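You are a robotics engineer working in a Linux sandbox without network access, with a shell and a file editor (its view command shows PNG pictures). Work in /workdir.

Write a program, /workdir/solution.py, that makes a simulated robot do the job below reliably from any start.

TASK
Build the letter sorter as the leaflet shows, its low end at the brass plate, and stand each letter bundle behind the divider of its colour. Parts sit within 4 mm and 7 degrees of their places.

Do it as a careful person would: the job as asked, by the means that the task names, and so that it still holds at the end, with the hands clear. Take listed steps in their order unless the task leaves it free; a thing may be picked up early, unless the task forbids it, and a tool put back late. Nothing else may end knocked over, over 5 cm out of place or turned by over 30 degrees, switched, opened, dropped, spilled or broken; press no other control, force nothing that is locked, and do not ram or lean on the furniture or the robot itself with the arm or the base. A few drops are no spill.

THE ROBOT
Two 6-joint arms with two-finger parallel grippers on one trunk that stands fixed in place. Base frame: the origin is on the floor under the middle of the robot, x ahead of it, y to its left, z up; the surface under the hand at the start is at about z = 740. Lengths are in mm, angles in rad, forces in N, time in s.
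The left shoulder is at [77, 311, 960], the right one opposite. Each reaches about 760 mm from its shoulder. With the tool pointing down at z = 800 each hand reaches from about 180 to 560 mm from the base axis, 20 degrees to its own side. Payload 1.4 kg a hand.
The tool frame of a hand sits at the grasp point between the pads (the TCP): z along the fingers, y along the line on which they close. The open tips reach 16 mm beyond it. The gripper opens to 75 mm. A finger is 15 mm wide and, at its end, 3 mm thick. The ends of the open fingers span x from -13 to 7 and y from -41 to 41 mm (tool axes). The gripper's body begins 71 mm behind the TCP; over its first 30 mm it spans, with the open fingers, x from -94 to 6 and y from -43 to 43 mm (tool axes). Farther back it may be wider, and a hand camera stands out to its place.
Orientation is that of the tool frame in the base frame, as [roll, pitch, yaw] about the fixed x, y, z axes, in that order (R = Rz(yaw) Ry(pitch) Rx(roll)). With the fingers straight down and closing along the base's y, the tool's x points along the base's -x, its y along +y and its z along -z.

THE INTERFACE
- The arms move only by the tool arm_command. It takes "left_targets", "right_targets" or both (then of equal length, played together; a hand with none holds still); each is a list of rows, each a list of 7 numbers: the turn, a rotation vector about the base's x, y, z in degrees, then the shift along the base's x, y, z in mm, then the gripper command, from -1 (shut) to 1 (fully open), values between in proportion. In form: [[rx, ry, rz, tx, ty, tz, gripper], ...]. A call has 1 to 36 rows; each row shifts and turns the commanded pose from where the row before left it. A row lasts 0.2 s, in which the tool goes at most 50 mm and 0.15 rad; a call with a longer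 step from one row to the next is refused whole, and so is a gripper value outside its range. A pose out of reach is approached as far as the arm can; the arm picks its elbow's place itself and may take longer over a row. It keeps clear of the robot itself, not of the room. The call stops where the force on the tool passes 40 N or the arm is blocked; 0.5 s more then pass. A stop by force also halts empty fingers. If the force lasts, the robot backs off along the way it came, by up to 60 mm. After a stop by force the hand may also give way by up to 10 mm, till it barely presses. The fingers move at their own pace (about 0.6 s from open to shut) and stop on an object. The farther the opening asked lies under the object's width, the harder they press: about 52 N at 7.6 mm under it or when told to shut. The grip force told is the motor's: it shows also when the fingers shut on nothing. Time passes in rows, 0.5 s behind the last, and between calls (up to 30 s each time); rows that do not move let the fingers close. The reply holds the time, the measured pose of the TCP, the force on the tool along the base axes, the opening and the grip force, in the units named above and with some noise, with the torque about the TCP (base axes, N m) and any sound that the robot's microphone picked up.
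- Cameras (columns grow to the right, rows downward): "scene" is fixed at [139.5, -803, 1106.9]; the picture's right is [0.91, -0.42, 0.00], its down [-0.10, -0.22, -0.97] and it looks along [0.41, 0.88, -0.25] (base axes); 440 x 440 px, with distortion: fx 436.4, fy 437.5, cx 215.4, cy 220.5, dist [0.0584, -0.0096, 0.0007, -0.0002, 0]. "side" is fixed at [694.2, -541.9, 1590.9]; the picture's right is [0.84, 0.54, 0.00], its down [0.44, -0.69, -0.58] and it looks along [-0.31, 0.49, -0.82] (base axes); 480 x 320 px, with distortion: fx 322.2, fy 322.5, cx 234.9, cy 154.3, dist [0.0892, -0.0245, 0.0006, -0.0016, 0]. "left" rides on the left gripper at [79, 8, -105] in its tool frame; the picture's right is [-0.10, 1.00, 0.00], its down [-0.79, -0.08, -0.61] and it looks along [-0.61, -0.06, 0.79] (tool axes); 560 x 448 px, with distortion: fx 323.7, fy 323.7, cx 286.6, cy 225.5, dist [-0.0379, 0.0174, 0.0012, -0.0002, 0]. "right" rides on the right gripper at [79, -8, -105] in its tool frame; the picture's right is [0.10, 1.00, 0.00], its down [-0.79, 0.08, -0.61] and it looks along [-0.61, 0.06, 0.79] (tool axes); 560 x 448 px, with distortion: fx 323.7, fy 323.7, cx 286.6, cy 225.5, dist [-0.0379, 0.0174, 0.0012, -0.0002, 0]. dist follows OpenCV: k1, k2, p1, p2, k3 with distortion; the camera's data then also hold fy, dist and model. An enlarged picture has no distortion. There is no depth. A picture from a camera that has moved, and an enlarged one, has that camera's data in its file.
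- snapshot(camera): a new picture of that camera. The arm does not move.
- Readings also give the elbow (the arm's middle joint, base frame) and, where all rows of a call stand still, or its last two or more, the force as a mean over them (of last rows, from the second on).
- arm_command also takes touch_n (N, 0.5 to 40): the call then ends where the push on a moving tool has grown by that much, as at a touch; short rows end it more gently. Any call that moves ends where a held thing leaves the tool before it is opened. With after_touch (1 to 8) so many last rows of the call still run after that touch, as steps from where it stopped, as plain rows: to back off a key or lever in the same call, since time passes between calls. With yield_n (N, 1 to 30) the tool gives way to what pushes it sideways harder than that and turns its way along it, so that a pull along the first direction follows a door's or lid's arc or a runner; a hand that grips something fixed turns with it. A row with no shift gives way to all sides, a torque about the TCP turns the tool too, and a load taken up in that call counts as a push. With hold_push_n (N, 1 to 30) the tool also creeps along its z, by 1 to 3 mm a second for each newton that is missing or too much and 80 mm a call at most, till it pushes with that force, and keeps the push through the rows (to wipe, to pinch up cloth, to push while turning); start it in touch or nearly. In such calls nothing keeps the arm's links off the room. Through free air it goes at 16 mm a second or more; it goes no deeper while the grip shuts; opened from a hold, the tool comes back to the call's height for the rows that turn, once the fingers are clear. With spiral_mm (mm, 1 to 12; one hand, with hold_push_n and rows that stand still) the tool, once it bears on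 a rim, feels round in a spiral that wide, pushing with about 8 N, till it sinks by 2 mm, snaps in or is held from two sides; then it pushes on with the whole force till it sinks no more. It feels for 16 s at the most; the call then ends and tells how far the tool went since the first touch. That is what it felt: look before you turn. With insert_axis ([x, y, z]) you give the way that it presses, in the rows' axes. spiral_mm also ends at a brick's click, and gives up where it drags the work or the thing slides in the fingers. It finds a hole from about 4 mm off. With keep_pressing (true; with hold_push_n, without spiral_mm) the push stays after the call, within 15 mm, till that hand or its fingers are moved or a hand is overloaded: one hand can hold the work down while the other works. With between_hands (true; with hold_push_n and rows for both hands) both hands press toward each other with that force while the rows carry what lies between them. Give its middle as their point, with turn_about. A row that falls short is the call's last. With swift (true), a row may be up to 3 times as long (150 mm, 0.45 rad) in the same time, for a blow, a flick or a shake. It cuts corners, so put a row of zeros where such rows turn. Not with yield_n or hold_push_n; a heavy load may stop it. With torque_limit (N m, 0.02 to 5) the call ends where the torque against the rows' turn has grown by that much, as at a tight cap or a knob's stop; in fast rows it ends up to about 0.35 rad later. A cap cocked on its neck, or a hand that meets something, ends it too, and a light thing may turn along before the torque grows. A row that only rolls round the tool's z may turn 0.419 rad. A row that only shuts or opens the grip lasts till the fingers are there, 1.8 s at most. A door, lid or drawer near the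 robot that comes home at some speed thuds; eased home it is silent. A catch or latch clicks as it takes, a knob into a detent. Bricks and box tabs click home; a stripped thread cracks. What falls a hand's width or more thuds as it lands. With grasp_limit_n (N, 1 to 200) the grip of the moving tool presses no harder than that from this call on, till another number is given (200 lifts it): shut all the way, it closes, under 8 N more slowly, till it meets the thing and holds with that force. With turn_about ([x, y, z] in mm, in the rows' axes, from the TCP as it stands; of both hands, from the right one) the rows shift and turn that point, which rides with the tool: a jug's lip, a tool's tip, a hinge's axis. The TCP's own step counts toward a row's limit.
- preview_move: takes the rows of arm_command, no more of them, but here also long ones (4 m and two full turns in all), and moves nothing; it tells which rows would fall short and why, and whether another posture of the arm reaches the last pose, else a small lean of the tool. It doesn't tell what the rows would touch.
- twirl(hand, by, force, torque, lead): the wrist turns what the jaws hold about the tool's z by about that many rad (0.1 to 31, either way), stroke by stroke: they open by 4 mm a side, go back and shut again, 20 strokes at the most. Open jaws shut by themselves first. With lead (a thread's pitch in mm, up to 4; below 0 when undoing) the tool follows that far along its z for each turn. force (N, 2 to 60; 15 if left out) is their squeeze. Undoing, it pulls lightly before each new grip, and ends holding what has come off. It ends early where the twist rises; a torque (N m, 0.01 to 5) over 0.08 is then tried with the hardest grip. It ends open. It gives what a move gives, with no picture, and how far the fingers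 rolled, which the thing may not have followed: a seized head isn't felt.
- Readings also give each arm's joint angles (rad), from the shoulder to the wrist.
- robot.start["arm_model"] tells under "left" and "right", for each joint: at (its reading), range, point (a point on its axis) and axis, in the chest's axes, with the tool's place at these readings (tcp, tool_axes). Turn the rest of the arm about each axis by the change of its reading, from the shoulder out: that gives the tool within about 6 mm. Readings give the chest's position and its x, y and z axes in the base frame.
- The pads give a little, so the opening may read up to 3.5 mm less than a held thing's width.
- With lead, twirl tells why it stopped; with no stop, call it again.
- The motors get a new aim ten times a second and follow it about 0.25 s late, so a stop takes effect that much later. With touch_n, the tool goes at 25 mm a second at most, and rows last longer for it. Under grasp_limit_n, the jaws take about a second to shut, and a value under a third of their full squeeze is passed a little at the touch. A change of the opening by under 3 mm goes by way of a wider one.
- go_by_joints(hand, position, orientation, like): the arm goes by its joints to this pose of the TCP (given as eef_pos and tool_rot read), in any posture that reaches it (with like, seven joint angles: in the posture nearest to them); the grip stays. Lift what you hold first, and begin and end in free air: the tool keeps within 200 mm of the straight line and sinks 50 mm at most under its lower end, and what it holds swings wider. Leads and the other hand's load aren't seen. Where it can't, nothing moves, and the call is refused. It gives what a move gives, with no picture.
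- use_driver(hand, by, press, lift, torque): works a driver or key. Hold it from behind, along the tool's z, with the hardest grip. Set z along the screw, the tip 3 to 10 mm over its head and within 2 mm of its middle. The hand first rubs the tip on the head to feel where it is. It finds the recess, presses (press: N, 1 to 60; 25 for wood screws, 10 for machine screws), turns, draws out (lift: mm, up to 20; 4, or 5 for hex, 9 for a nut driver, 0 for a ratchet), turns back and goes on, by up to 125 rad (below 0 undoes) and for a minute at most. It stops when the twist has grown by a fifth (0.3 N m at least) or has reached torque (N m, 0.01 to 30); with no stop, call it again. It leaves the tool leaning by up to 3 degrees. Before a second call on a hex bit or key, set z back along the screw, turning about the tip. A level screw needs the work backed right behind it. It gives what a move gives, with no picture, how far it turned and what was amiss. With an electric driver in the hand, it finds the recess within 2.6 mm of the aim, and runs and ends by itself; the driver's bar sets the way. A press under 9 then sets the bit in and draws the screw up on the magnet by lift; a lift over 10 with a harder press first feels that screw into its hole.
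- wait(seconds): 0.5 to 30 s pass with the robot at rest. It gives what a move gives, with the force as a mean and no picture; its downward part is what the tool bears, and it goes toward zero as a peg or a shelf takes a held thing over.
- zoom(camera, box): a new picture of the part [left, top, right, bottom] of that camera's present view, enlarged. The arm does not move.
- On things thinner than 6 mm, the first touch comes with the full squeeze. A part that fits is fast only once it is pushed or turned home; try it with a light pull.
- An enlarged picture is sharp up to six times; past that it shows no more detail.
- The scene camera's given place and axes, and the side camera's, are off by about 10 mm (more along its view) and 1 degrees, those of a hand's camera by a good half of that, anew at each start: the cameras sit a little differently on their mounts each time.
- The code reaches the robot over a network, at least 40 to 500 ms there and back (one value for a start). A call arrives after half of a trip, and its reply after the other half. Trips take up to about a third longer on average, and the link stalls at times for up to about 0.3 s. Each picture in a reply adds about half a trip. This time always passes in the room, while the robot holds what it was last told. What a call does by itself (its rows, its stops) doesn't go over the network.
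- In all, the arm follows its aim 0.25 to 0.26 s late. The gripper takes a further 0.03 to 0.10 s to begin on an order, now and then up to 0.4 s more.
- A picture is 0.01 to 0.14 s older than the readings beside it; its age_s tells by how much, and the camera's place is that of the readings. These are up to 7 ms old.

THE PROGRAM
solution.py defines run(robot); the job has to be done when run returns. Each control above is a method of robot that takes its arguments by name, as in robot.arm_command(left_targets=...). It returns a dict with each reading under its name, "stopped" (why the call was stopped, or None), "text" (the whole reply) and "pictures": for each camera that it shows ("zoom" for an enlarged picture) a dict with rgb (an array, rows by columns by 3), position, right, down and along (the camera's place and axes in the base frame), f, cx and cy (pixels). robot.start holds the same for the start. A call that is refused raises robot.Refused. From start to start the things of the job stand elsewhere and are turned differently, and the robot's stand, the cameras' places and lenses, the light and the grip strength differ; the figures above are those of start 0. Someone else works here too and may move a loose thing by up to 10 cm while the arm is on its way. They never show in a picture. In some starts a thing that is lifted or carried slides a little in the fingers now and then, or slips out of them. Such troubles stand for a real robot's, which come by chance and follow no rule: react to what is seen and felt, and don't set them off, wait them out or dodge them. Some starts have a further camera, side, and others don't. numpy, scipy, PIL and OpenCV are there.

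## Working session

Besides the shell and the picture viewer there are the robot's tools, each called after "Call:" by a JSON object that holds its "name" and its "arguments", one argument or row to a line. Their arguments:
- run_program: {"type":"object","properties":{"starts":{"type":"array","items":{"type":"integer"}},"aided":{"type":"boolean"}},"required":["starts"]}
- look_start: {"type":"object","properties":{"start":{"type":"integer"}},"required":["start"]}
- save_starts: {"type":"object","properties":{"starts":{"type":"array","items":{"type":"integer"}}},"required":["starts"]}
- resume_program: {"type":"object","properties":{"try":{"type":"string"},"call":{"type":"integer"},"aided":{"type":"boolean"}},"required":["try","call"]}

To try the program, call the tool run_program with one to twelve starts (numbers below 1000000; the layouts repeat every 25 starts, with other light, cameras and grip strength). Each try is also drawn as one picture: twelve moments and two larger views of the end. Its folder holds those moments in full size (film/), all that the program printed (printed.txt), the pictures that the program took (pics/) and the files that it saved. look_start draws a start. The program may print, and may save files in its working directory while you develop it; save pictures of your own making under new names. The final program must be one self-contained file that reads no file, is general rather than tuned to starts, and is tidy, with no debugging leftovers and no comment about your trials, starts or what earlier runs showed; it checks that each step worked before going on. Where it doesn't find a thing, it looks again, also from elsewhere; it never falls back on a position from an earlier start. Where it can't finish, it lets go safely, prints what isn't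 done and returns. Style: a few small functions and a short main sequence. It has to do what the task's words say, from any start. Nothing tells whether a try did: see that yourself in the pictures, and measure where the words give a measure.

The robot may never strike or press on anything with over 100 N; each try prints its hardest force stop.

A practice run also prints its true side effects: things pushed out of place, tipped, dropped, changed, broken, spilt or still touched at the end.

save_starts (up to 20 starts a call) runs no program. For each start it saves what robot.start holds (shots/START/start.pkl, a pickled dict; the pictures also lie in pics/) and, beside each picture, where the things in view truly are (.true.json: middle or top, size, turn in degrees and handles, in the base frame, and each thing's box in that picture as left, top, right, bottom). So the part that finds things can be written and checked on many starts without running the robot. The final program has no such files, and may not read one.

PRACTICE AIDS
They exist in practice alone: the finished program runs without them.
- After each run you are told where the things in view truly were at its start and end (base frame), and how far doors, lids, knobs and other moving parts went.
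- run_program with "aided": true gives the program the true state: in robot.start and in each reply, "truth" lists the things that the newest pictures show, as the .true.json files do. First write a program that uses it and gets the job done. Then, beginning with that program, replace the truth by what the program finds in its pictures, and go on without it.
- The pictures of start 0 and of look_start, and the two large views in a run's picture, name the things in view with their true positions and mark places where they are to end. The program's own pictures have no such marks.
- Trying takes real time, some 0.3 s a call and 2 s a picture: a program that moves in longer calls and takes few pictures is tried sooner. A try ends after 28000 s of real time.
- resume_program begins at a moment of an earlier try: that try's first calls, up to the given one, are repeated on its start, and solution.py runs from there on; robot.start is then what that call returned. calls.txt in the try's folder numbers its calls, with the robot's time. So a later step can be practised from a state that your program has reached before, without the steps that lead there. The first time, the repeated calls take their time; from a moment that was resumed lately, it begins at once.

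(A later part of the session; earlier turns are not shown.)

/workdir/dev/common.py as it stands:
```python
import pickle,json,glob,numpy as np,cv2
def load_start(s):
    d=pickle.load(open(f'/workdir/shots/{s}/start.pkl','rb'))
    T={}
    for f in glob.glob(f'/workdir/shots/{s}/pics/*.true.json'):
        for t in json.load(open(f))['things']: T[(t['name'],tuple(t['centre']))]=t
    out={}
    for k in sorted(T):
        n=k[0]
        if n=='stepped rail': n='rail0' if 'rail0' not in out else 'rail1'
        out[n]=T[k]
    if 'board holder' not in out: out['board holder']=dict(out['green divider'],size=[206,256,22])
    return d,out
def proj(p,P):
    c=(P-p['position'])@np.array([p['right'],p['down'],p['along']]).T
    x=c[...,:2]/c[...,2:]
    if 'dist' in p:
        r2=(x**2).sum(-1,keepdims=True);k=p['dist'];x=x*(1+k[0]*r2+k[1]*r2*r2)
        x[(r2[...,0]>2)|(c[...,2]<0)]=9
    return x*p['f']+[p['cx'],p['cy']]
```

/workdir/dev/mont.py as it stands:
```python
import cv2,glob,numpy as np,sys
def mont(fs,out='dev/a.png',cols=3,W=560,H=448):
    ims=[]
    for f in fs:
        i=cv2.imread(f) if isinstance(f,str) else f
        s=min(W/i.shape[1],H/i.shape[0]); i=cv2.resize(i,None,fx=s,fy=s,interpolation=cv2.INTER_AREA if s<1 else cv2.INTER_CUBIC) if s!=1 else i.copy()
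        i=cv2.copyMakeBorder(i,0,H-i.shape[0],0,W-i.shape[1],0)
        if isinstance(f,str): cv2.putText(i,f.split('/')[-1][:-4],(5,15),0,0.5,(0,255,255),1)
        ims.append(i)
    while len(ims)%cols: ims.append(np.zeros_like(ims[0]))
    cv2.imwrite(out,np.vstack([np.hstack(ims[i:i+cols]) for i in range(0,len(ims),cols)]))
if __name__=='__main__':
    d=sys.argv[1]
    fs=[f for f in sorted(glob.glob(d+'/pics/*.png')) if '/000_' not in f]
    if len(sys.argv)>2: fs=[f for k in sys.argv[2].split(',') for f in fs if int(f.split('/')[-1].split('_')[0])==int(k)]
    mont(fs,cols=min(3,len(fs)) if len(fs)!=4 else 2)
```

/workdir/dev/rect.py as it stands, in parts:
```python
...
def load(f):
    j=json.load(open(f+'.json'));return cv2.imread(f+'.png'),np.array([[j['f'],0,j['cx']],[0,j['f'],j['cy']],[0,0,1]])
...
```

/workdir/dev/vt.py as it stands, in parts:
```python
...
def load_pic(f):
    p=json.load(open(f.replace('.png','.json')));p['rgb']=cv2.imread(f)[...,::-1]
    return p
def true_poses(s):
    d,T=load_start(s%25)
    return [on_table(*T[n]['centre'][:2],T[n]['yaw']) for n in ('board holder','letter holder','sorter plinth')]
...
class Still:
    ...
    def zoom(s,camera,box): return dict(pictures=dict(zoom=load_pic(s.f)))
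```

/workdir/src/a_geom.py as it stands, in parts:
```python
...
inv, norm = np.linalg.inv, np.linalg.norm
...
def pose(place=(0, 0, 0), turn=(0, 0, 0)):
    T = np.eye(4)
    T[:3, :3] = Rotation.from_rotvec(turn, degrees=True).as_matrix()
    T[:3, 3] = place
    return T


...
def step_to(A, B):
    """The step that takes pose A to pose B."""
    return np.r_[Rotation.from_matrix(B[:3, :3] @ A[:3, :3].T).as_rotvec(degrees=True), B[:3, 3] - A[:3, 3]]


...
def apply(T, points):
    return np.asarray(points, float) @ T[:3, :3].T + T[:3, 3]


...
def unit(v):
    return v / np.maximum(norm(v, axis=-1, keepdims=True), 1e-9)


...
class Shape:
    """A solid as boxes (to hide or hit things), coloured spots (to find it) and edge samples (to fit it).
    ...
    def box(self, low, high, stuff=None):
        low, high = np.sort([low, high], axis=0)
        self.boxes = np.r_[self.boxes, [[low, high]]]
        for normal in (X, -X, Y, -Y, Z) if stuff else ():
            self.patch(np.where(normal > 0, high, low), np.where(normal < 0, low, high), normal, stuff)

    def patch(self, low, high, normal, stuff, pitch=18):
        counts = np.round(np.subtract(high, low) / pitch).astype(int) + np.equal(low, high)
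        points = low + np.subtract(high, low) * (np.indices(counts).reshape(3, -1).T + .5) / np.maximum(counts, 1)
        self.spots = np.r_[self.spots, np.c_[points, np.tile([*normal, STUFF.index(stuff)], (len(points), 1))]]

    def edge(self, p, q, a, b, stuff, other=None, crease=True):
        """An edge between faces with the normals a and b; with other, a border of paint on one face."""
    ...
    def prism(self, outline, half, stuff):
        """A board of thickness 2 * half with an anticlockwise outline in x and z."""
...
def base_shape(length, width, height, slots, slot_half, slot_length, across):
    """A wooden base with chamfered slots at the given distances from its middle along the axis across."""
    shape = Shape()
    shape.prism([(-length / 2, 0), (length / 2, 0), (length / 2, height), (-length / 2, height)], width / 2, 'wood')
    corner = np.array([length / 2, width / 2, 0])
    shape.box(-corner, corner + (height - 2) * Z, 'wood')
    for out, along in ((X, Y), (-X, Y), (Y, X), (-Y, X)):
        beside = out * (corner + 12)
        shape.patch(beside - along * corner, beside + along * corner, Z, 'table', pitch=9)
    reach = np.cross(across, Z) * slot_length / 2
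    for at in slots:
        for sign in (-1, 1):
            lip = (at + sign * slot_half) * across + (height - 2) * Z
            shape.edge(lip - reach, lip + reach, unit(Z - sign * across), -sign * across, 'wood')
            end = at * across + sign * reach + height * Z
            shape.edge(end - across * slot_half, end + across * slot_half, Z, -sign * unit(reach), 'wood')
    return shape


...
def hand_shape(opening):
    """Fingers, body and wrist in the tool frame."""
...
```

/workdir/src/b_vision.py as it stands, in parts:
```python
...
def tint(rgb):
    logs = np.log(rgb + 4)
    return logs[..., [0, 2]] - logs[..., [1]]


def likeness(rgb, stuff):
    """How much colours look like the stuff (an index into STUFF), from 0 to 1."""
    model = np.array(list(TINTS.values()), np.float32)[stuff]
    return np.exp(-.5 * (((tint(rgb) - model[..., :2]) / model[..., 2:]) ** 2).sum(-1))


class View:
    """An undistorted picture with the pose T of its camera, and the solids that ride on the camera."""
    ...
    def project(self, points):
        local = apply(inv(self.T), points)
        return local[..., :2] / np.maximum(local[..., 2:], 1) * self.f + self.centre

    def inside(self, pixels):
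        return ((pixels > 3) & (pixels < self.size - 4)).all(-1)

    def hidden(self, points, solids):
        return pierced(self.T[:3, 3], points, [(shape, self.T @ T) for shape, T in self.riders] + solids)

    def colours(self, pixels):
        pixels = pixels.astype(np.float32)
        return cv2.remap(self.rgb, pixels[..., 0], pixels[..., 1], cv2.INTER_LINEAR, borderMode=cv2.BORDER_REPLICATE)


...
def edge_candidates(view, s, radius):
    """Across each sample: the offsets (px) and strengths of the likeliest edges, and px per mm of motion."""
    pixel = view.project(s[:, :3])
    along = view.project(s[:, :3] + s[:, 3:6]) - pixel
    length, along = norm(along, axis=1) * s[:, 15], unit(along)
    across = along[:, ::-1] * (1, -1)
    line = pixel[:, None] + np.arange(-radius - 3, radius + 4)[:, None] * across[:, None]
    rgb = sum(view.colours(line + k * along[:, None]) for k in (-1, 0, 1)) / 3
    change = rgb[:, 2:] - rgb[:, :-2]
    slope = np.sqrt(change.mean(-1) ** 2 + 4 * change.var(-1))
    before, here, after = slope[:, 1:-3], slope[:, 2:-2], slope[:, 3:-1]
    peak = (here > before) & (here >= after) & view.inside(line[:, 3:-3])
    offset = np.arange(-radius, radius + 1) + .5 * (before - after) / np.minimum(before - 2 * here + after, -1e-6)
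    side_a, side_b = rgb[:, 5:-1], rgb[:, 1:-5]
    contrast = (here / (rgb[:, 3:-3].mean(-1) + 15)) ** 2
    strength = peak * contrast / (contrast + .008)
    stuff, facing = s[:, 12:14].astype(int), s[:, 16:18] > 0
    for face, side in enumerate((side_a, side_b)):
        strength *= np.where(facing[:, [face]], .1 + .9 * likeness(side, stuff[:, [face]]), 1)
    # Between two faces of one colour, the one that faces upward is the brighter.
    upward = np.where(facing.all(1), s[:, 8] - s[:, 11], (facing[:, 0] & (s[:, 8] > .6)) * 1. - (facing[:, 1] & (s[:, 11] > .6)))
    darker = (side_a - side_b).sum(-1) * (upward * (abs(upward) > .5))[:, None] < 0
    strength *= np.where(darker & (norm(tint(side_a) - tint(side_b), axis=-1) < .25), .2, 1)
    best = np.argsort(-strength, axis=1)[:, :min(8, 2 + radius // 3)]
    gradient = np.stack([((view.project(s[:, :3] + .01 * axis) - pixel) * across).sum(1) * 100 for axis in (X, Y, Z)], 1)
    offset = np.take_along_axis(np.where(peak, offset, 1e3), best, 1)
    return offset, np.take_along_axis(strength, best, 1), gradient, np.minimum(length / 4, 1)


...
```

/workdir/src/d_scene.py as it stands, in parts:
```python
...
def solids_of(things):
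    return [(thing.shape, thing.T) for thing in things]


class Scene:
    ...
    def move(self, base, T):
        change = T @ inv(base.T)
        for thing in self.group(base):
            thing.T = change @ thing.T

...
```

```bash
cd /workdir; rm -f dev/a.png; cat > dev/t9.py <<'EOF'
from vt import *
store=pickle.load(open('dev/store.pkl','rb'));ims=[]
for st,k,bi,q,T0,T,mount,bal in store:
    if bi!=2: continue
    fs=sorted(glob.glob(f'runs/009_start{st}/pics/*zoom.png'));v=View(load_pic(fs[k]),T,bal,[(hand_shape(75),inv(mount))]);TP=true_poses(st)
    sc=Scene()
    for b,Tb in zip(sc.bases,TP): sc.move(b,Tb)
    for end in(0,180):
        P=TP[2]@pose(turn=Z*end);g=np.mgrid[-84:85:3,-107:-106,7:18:2][:,:,0].T
        W=apply(P,g);c=-P[:3,1]@unit(T[:3,3]-W.mean((0,1)))
        if c<.15: continue
        vis=~v.hidden(W.reshape(-1,3),solids_of(sc.things)).reshape(W.shape[:2])&v.inside(v.project(W))
        t=tint(v.colours(v.project(W)));mid=abs(g[...,0])<30;out=abs(g[...,0])>45
        if (vis&mid).sum()<10 or (vis&out).sum()<10: print(st,k,end,'hidden');continue
        print(st,k,end,'cos %.2f vis %.2f'%(c,vis.mean()),np.median(t[vis&mid],0),np.median(t[vis&out],0),np.median(t[vis&mid],0)-np.median(t[vis&out],0))
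        g2=np.mgrid[-100:100:.7,-107:-106,-4:28:.7][:,:,0].T
        ims.append(np.clip(v.colours(v.project(apply(P,g2)))[::-1,:,::-1]*2,0,255).astype(np.uint8))
mont(ims[:32],cols=4,W=286,H=48)
EOF
python3 dev/t9.py
```

```text
0 0 180 cos 0.41 vis 1.00 [ 0.22 -0.24] [ 0.23 -0.22] [-0.01 -0.01]
0 1 180 cos 0.25 vis 1.00 [ 0.14 -0.09] [ 0.15 -0.08] [-0.01 -0.01]
0 2 180 cos 0.46 vis 1.00 [ 0.22 -0.25] [ 0.23 -0.25] [-0.01 -0.  ]
0 3 180 cos 0.31 vis 1.00 [ 0.18 -0.15] [ 0.17 -0.14] [ 0.01 -0.01]
1 0 0 cos 0.38 vis 1.00 [ 0.09 -0.38] [ 0.18 -0.15] [-0.09 -0.23]
1 1 0 cos 0.18 vis 1.00 [ 0.26 -0.35] [ 0.27 -0.31] [-0.02 -0.04]
1 2 0 cos 0.55 vis 1.00 [ 0.12 -0.62] [ 0.27 -0.3 ] [-0.14 -0.31]
1 3 0 cos 0.46 vis 1.00 [ 0.11 -0.55] [ 0.24 -0.28] [-0.13 -0.27]
2 0 0 cos 0.48 vis 1.00 [ 0.11 -0.51] [ 0.23 -0.24] [-0.11 -0.27]
2 1 0 cos 0.34 vis 1.00 [ 0.1  -0.34] [ 0.18 -0.13] [-0.08 -0.21]
2 2 0 cos 0.55 vis 1.00 [ 0.13 -0.58] [ 0.25 -0.27] [-0.13 -0.31]
2 3 0 cos 0.39 vis 1.00 [ 0.1  -0.43] [ 0.22 -0.2 ] [-0.12 -0.23]
3 0 0 cos 0.23 vis 1.00 [ 0.26 -0.34] [ 0.28 -0.33] [-0.02 -0.01]
3 1 0 cos 0.47 vis 1.00 [ 0.1  -0.54] [ 0.2  -0.18] [-0.1  -0.36]
3 2 180 cos 0.17 vis 1.00 [ 0.27 -0.31] [ 0.27 -0.32] [0.   0.01]
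3 3 180 cos 0.43 vis 1.00 [ 0.29 -0.35] [ 0.29 -0.36] [0.   0.01]
4 0 0 cos 0.39 vis 1.00 [ 0.1  -0.43] [ 0.19 -0.17] [-0.09 -0.26]
4 1 0 cos 0.27 vis 1.00 [ 0.28 -0.34] [ 0.3  -0.35] [-0.02  0.01]
4 2 0 cos 0.53 vis 1.00 [ 0.1  -0.61] [ 0.23 -0.28] [-0.12 -0.33]
4 3 0 cos 0.40 vis 1.00 [ 0.09 -0.46] [ 0.21 -0.2 ] [-0.11 -0.25]
5 0 0 cos 0.42 vis 1.00 [ 0.07 -0.43] [ 0.15 -0.14] [-0.07 -0.29]
5 1 0 cos 0.35 vis 1.00 [ 0.26 -0.31] [ 0.27 -0.3 ] [-0.01 -0.  ]
5 2 0 cos 0.43 vis 1.00 [ 0.27 -0.33] [ 0.29 -0.35] [-0.02  0.02]
5 3 0 cos 0.21 vis 0.80 [ 0.26 -0.34] [ 0.28 -0.33] [-0.02 -0.  ]
6 0 0 cos 0.33 vis 1.00 [ 0.08 -0.34] [ 0.18 -0.17] [-0.11 -0.17]
6 1 0 cos 0.20 vis 1.00 [ 0.21 -0.25] [ 0.23 -0.24] [-0.01 -0.02]
6 2 0 cos 0.41 vis 1.00 [ 0.09 -0.43] [ 0.19 -0.19] [-0.11 -0.24]
6 3 0 cos 0.25 vis 0.66 [ 0.04 -0.2 ] [ 0.1  -0.04] [-0.06 -0.16]
7 0 0 cos 0.51 vis 1.00 [ 0.11 -0.61] [ 0.24 -0.25] [-0.13 -0.35]
7 1 0 cos 0.37 vis 1.00 [ 0.08 -0.41] [ 0.2  -0.19] [-0.12 -0.23]
7 2 0 cos 0.44 vis 1.00 [ 0.09 -0.49] [ 0.2  -0.18] [-0.11 -0.3 ]
7 3 0 cos 0.30 vis 1.00 [ 0.28 -0.36] [ 0.3  -0.37] [-0.02  0.01]
8 0 0 cos 0.42 vis 1.00 [ 0.11 -0.48] [ 0.22 -0.23] [-0.12 -0.25]
8 1 0 cos 0.26 vis 1.00 [ 0.07 -0.24] [ 0.15 -0.1 ] [-0.09 -0.14]
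8 2 0 cos 0.45 vis 1.00 [ 0.12 -0.55] [ 0.25 -0.27] [-0.13 -0.28]
8 3 0 cos 0.29 vis 1.00 [ 0.07 -0.31] [ 0.19 -0.16] [-0.12 -0.15]
9 0 0 cos 0.42 vis 1.00 [ 0.07 -0.43] [ 0.14 -0.13] [-0.07 -0.3 ]
9 1 0 cos 0.34 vis 1.00 [ 0.23 -0.23] [ 0.24 -0.25] [-0.01  0.02]
9 2 0 cos 0.37 vis 1.00 [ 0.29 -0.34] [ 0.3  -0.36] [-0.01  0.02]
10 0 0 cos 0.51 vis 1.00 [ 0.11 -0.55] [ 0.23 -0.23] [-0.11 -0.32]
10 1 0 cos 0.47 vis 1.00 [ 0.1  -0.52] [ 0.21 -0.2 ] [-0.11 -0.32]
10 2 0 cos 0.21 vis 1.00 [ 0.28 -0.35] [ 0.3  -0.35] [-0.02 -0.  ]
11 0 0 cos 0.54 vis 1.00 [ 0.1  -0.56] [ 0.22 -0.24] [-0.12 -0.32]
11 1 0 cos 0.43 vis 1.00 [ 0.08 -0.45] [ 0.2  -0.21] [-0.12 -0.24]
11 2 0 cos 0.45 vis 1.00 [ 0.08 -0.48] [ 0.2 -0.2] [-0.12 -0.28]
11 3 0 cos 0.30 vis 1.00 [ 0.26 -0.35] [ 0.28 -0.36] [-0.02  0.02]
```

View /workdir/dev/a.png

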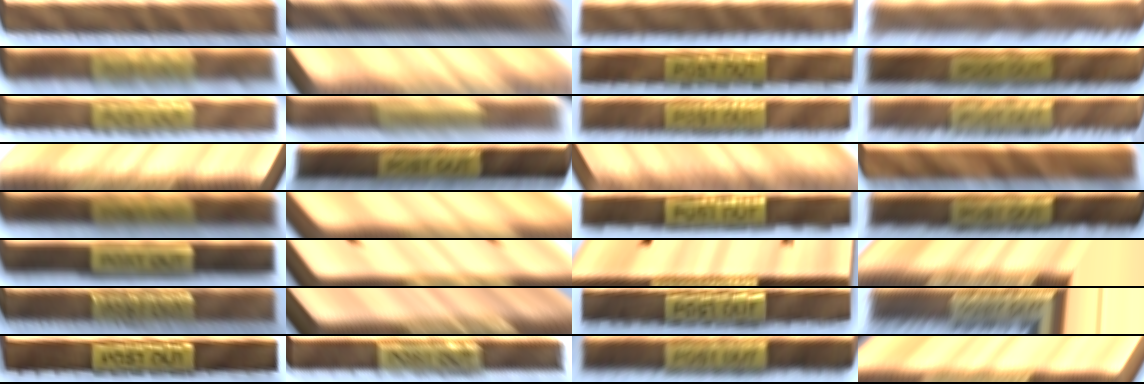

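```bash
cd /workdir; python3 - <<'EOF'
s=open('/workdir/src/a_geom.py').read()
a=s.index("    shape = Shape()\n    shape.prism([(-length / 2, 0)");b=s.index("    reach = np.cross(across, Z)")
s=s[:a]+'''    shape, corner, top = Shape(), np.array([length / 2, width / 2, 0]), height * Z
    shape.box(-corner, corner + top - 2 * Z, 'wood')
    for out in (X, Y, -X, -Y):
        along = np.cross(Z, out)
        p, q = (out - along) * corner, (out + along) * corner
        shape.edge(p + top, q + top, out, Z, 'wood')
        shape.edge(q, q + top, out, along, 'wood')
        shape.edge(p, q, out, out, 'wood', 'table')
        shape.patch(*np.sort([p + 12 * out, q + 12 * out], axis=0), Z, 'table', pitch=9)
'''+s[b:]
s=s.replace("end = at * across + sign * reach + height * Z","end = at * across + sign * reach + top")
s=s.replace("lip = (at + sign * slot_half) * across + (height - 2) * Z","lip = (at + sign * slot_half) * across + top - 2 * Z")
open('/workdir/src/a_geom.py','w').write(s)
s=open('/workdir/src/b_vision.py').read()
s=s.replace('''    line = pixel[:, None] + np.arange(-radius - 3, radius + 4)[:, None] * across[:, None]
    rgb = sum(view.colours(line + k * along[:, None]) for k in (-1, 0, 1)) / 3
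    change = rgb[:, 2:] - rgb[:, :-2]
''','''    line = pixel[:, None] + np.arange(-radius - 4, radius + 5)[:, None] * across[:, None]
    rgb = sum(view.colours(line + k * along[:, None]) for k in (-1, 0, 1)) / 3
    change = rgb[:, 3:-1] - rgb[:, 1:-3]
''')
s=s.replace("before, here, after = slope[:, 1:-3], slope[:, 2:-2], slope[:, 3:-1]","before, here, after = slope[:, 1:-3], slope[:, 2:-2], slope[:, 3:-1]")
s=s.replace("view.inside(line[:, 3:-3])","view.inside(line[:, 4:-4])")
s=s.replace('''    side_a, side_b = rgb[:, 5:-1], rgb[:, 1:-5]
    contrast = (here / (rgb[:, 3:-3].mean(-1) + 15)) ** 2
''','''    side_a, side_b = rgb[:, 6:-2], rgb[:, 2:-6]
    contrast = (here / (rgb[:, 4:-4].mean(-1) + 15)) ** 2
''')
s=s.replace('''    for face, side in enumerate((side_a, side_b)):
        strength *= np.where(facing[:, [face]], .1 + .9 * likeness(side, stuff[:, [face]]), 1)
''','''    for face, (near, far) in enumerate(((side_a, rgb[:, 8:]), (side_b, rgb[:, :-8]))):
        alike = np.maximum(likeness(near, stuff[:, [face]]), .7 * likeness(far, stuff[:, [face]]))
        strength *= np.where(facing[:, [face]], .1 + .9 * alike, 1)
''')
open('/workdir/src/b_vision.py','w').write(s)
EOF
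python3 dev/t7.py | head -12; python3 dev/t9.py | awk '{print $1,$2,$3,$5,$(NF-1),$NF}' | column -c 160
```

```text
[[0.91 0.94 0.86 0.93 0.9  0.85 0.94 0.95]
 [0.78 0.93 0.9  0.82 0.94 0.79 0.95 0.93]
 [0.89 0.9  0.85 0.91 0.87 0.94 0.92 0.9 ]
 [0.92 0.91 0.93 0.91 0.82 0.85 0.94 0.94]
 [0.81 0.91 0.8  0.9  0.84 0.9  0.92 0.86]
 [0.83 0.88 0.82 0.91 0.84 0.75 0.91 0.8 ]
 [0.84 0.88 0.8  0.91 0.93 0.92 0.9  0.81]
 [0.92 0.83 0.89 0.91 0.92 0.91 0.93 0.92]
 [0.82 0.83 0.89 0.93 0.85 0.91 0.91 0.94]
 [0.82 0.83 0.85 0.9  0.77 0.75 0.88 0.78]
 [0.74 0.93 0.86 0.86 0.92 0.93 0.91 0.95]
 [0.8  0.8  0.89 0.91 0.94 0.92 0.91 0.92]]bash: column: command not found
```

```bash
cd /workdir; python3 dev/t9.py | tr -d '[]' | awk '{printf "%s/%s/%s c%s d%s | ", $1,$2,$3,$5,$NF} NR%6==0{print ""}'; python3 - <<'EOF'
import sys; sys.path.insert(0,'/workdir/dev')
from vt import *
store=pickle.load(open('dev/store.pkl','rb'))
print()
for i in range(0,len(store),8):
    print(store[i][0],' '.join(str(step_to(s[4],s[5]).round(0).astype(int)).replace('  ',' ') for s in store[i:i+8] if s[1] in(0,2)))
EOF
```

```text
0/0/180 c0.41 d-0.01 | 0/1/180 c0.25 d-0. | 0/2/180 c0.46 d-0. | 0/3/180 c0.31 d-0.01 | 1/0/0 c0.38 d-0.23 | 1/1/0 c0.16 d-0.13 | 
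1/2/0 c0.55 d-0.31 | 1/3/0 c0.47 d-0.27 | 2/0/0 c0.48 d-0.27 | 2/1/0 c0.34 d-0.21 | 2/2/0 c0.55 d-0.31 | 2/3/0 c0.39 d-0.23 | 
3/0/0 c0.19 d-0.15 | 3/1/0 c0.47 d-0.36 | 3/3/180 c0.43 d0.01 | 4/0/0 c0.39 d-0.27 | 4/1/0 c0.23 d-0.13 | 4/2/0 c0.53 d-0.34 | 
4/3/0 c0.40 d-0.25 | 5/0/0 c0.42 d-0.29 | 5/1/0 c0.30 d-0.2 | 5/2/0 c0.37 d-0.29 | 5/3/0 c0.17 d-0.12 | 6/0/0 c0.33 d-0.17 | 
6/1/0 c0.18 d-0.13 | 6/2/0 c0.41 d-0.24 | 6/3/0 c0.25 d-0.16 | 7/0/0 c0.51 d-0.35 | 7/1/0 c0.37 d-0.22 | 7/2/0 c0.44 d-0.31 | 
7/3/0 c0.25 d-0.17 | 8/0/0 c0.42 d-0.24 | 8/1/0 c0.26 d-0.14 | 8/2/0 c0.45 d-0.28 | 8/3/0 c0.29 d-0.14 | 9/0/0 c0.42 d-0.3 | 
9/1/0 c0.29 d-0.24 | 9/2/0 c0.31 d-0.23 | 10/0/0 c0.51 d-0.32 | 10/1/0 c0.47 d-0.32 | 10/2/0 c0.18 d-0.12 | 11/0/0 c0.54 d-0.32 | 
11/1/0 c0.43 d-0.24 | 11/2/0 c0.45 d-0.28 | 11/3/0 c0.25 d-0.13 | 
0 [ 0 1 -2 3 2 3] [ 0 1 -2 0 6 3] [ 0 0 -3 2 2 6] [-1 -1 -3 0 6 4]
1 [ 2 -5 -4 -3 -2 -1] [ 2 -5 -4 -7 0 0] [-2 3 -3 7 -2 7] [-2 3 -3 4 0 5]
2 [-1 -2 -1 -4 -5 1] [-1 -2 -2 -5 0 4] [-2 0 2 2 1 6] [-1 -1 2 -3 -3 -1]
3 [-1 -1 1 -1 -1 2] [ 0 -1 1 -3 -2 2] [-1 3 -1 6 -3 9] [-1 2 -1 1 -2 5]
4 [-1 0 0 1 -1 2] [-1 0 -1 -1 3 6] [ 1 -2 -1 -3 5 3] [ 1 -2 -1 -7 5 -3]
5 [-3 -1 1 -5 -5 1] [-3 -1 1 -5 -2 2] [ 3 1 -1 -1 2 5] [ 3 1 -1 -4 1 2]
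6 [ 0 -1 3 -2 -9 0] [ 0 -2 2 -3 -4 -1] [ 2 -2 -2 -4 4 2] [ 2 -3 -3 -8 8 -4]
7 [-2 -2 0 -5 -7 -1] [-2 -3 0 -9 -5 1] [ 0 1 2 3 -3 6] [ 0 0 3 0 -6 1]
8 [ 3 2 -2 8 5 4] [ 3 2 -2 4 9 4] [0 0 0 0 3 5] [ 0 -1 0 -2 1 1]
9 [-1 -1 -1 -1 -2 1] [-1 -1 0 -7 0 -1] [-1 4 -1 7 -3 7] [-1 3 -1 4 -3 4]
10 [ 0 1 -1 1 0 1] [ 0 0 -1 0 3 1] [ 0 -3 -2 -2 7 2] [ 0 -4 -2 -7 7 -1]
11 [0 3 0 4 2 5] [0 2 1 0 1 4] [ 1 -1 -2 -2 7 3] [ 1 -2 -1 -4 2 -1]
```

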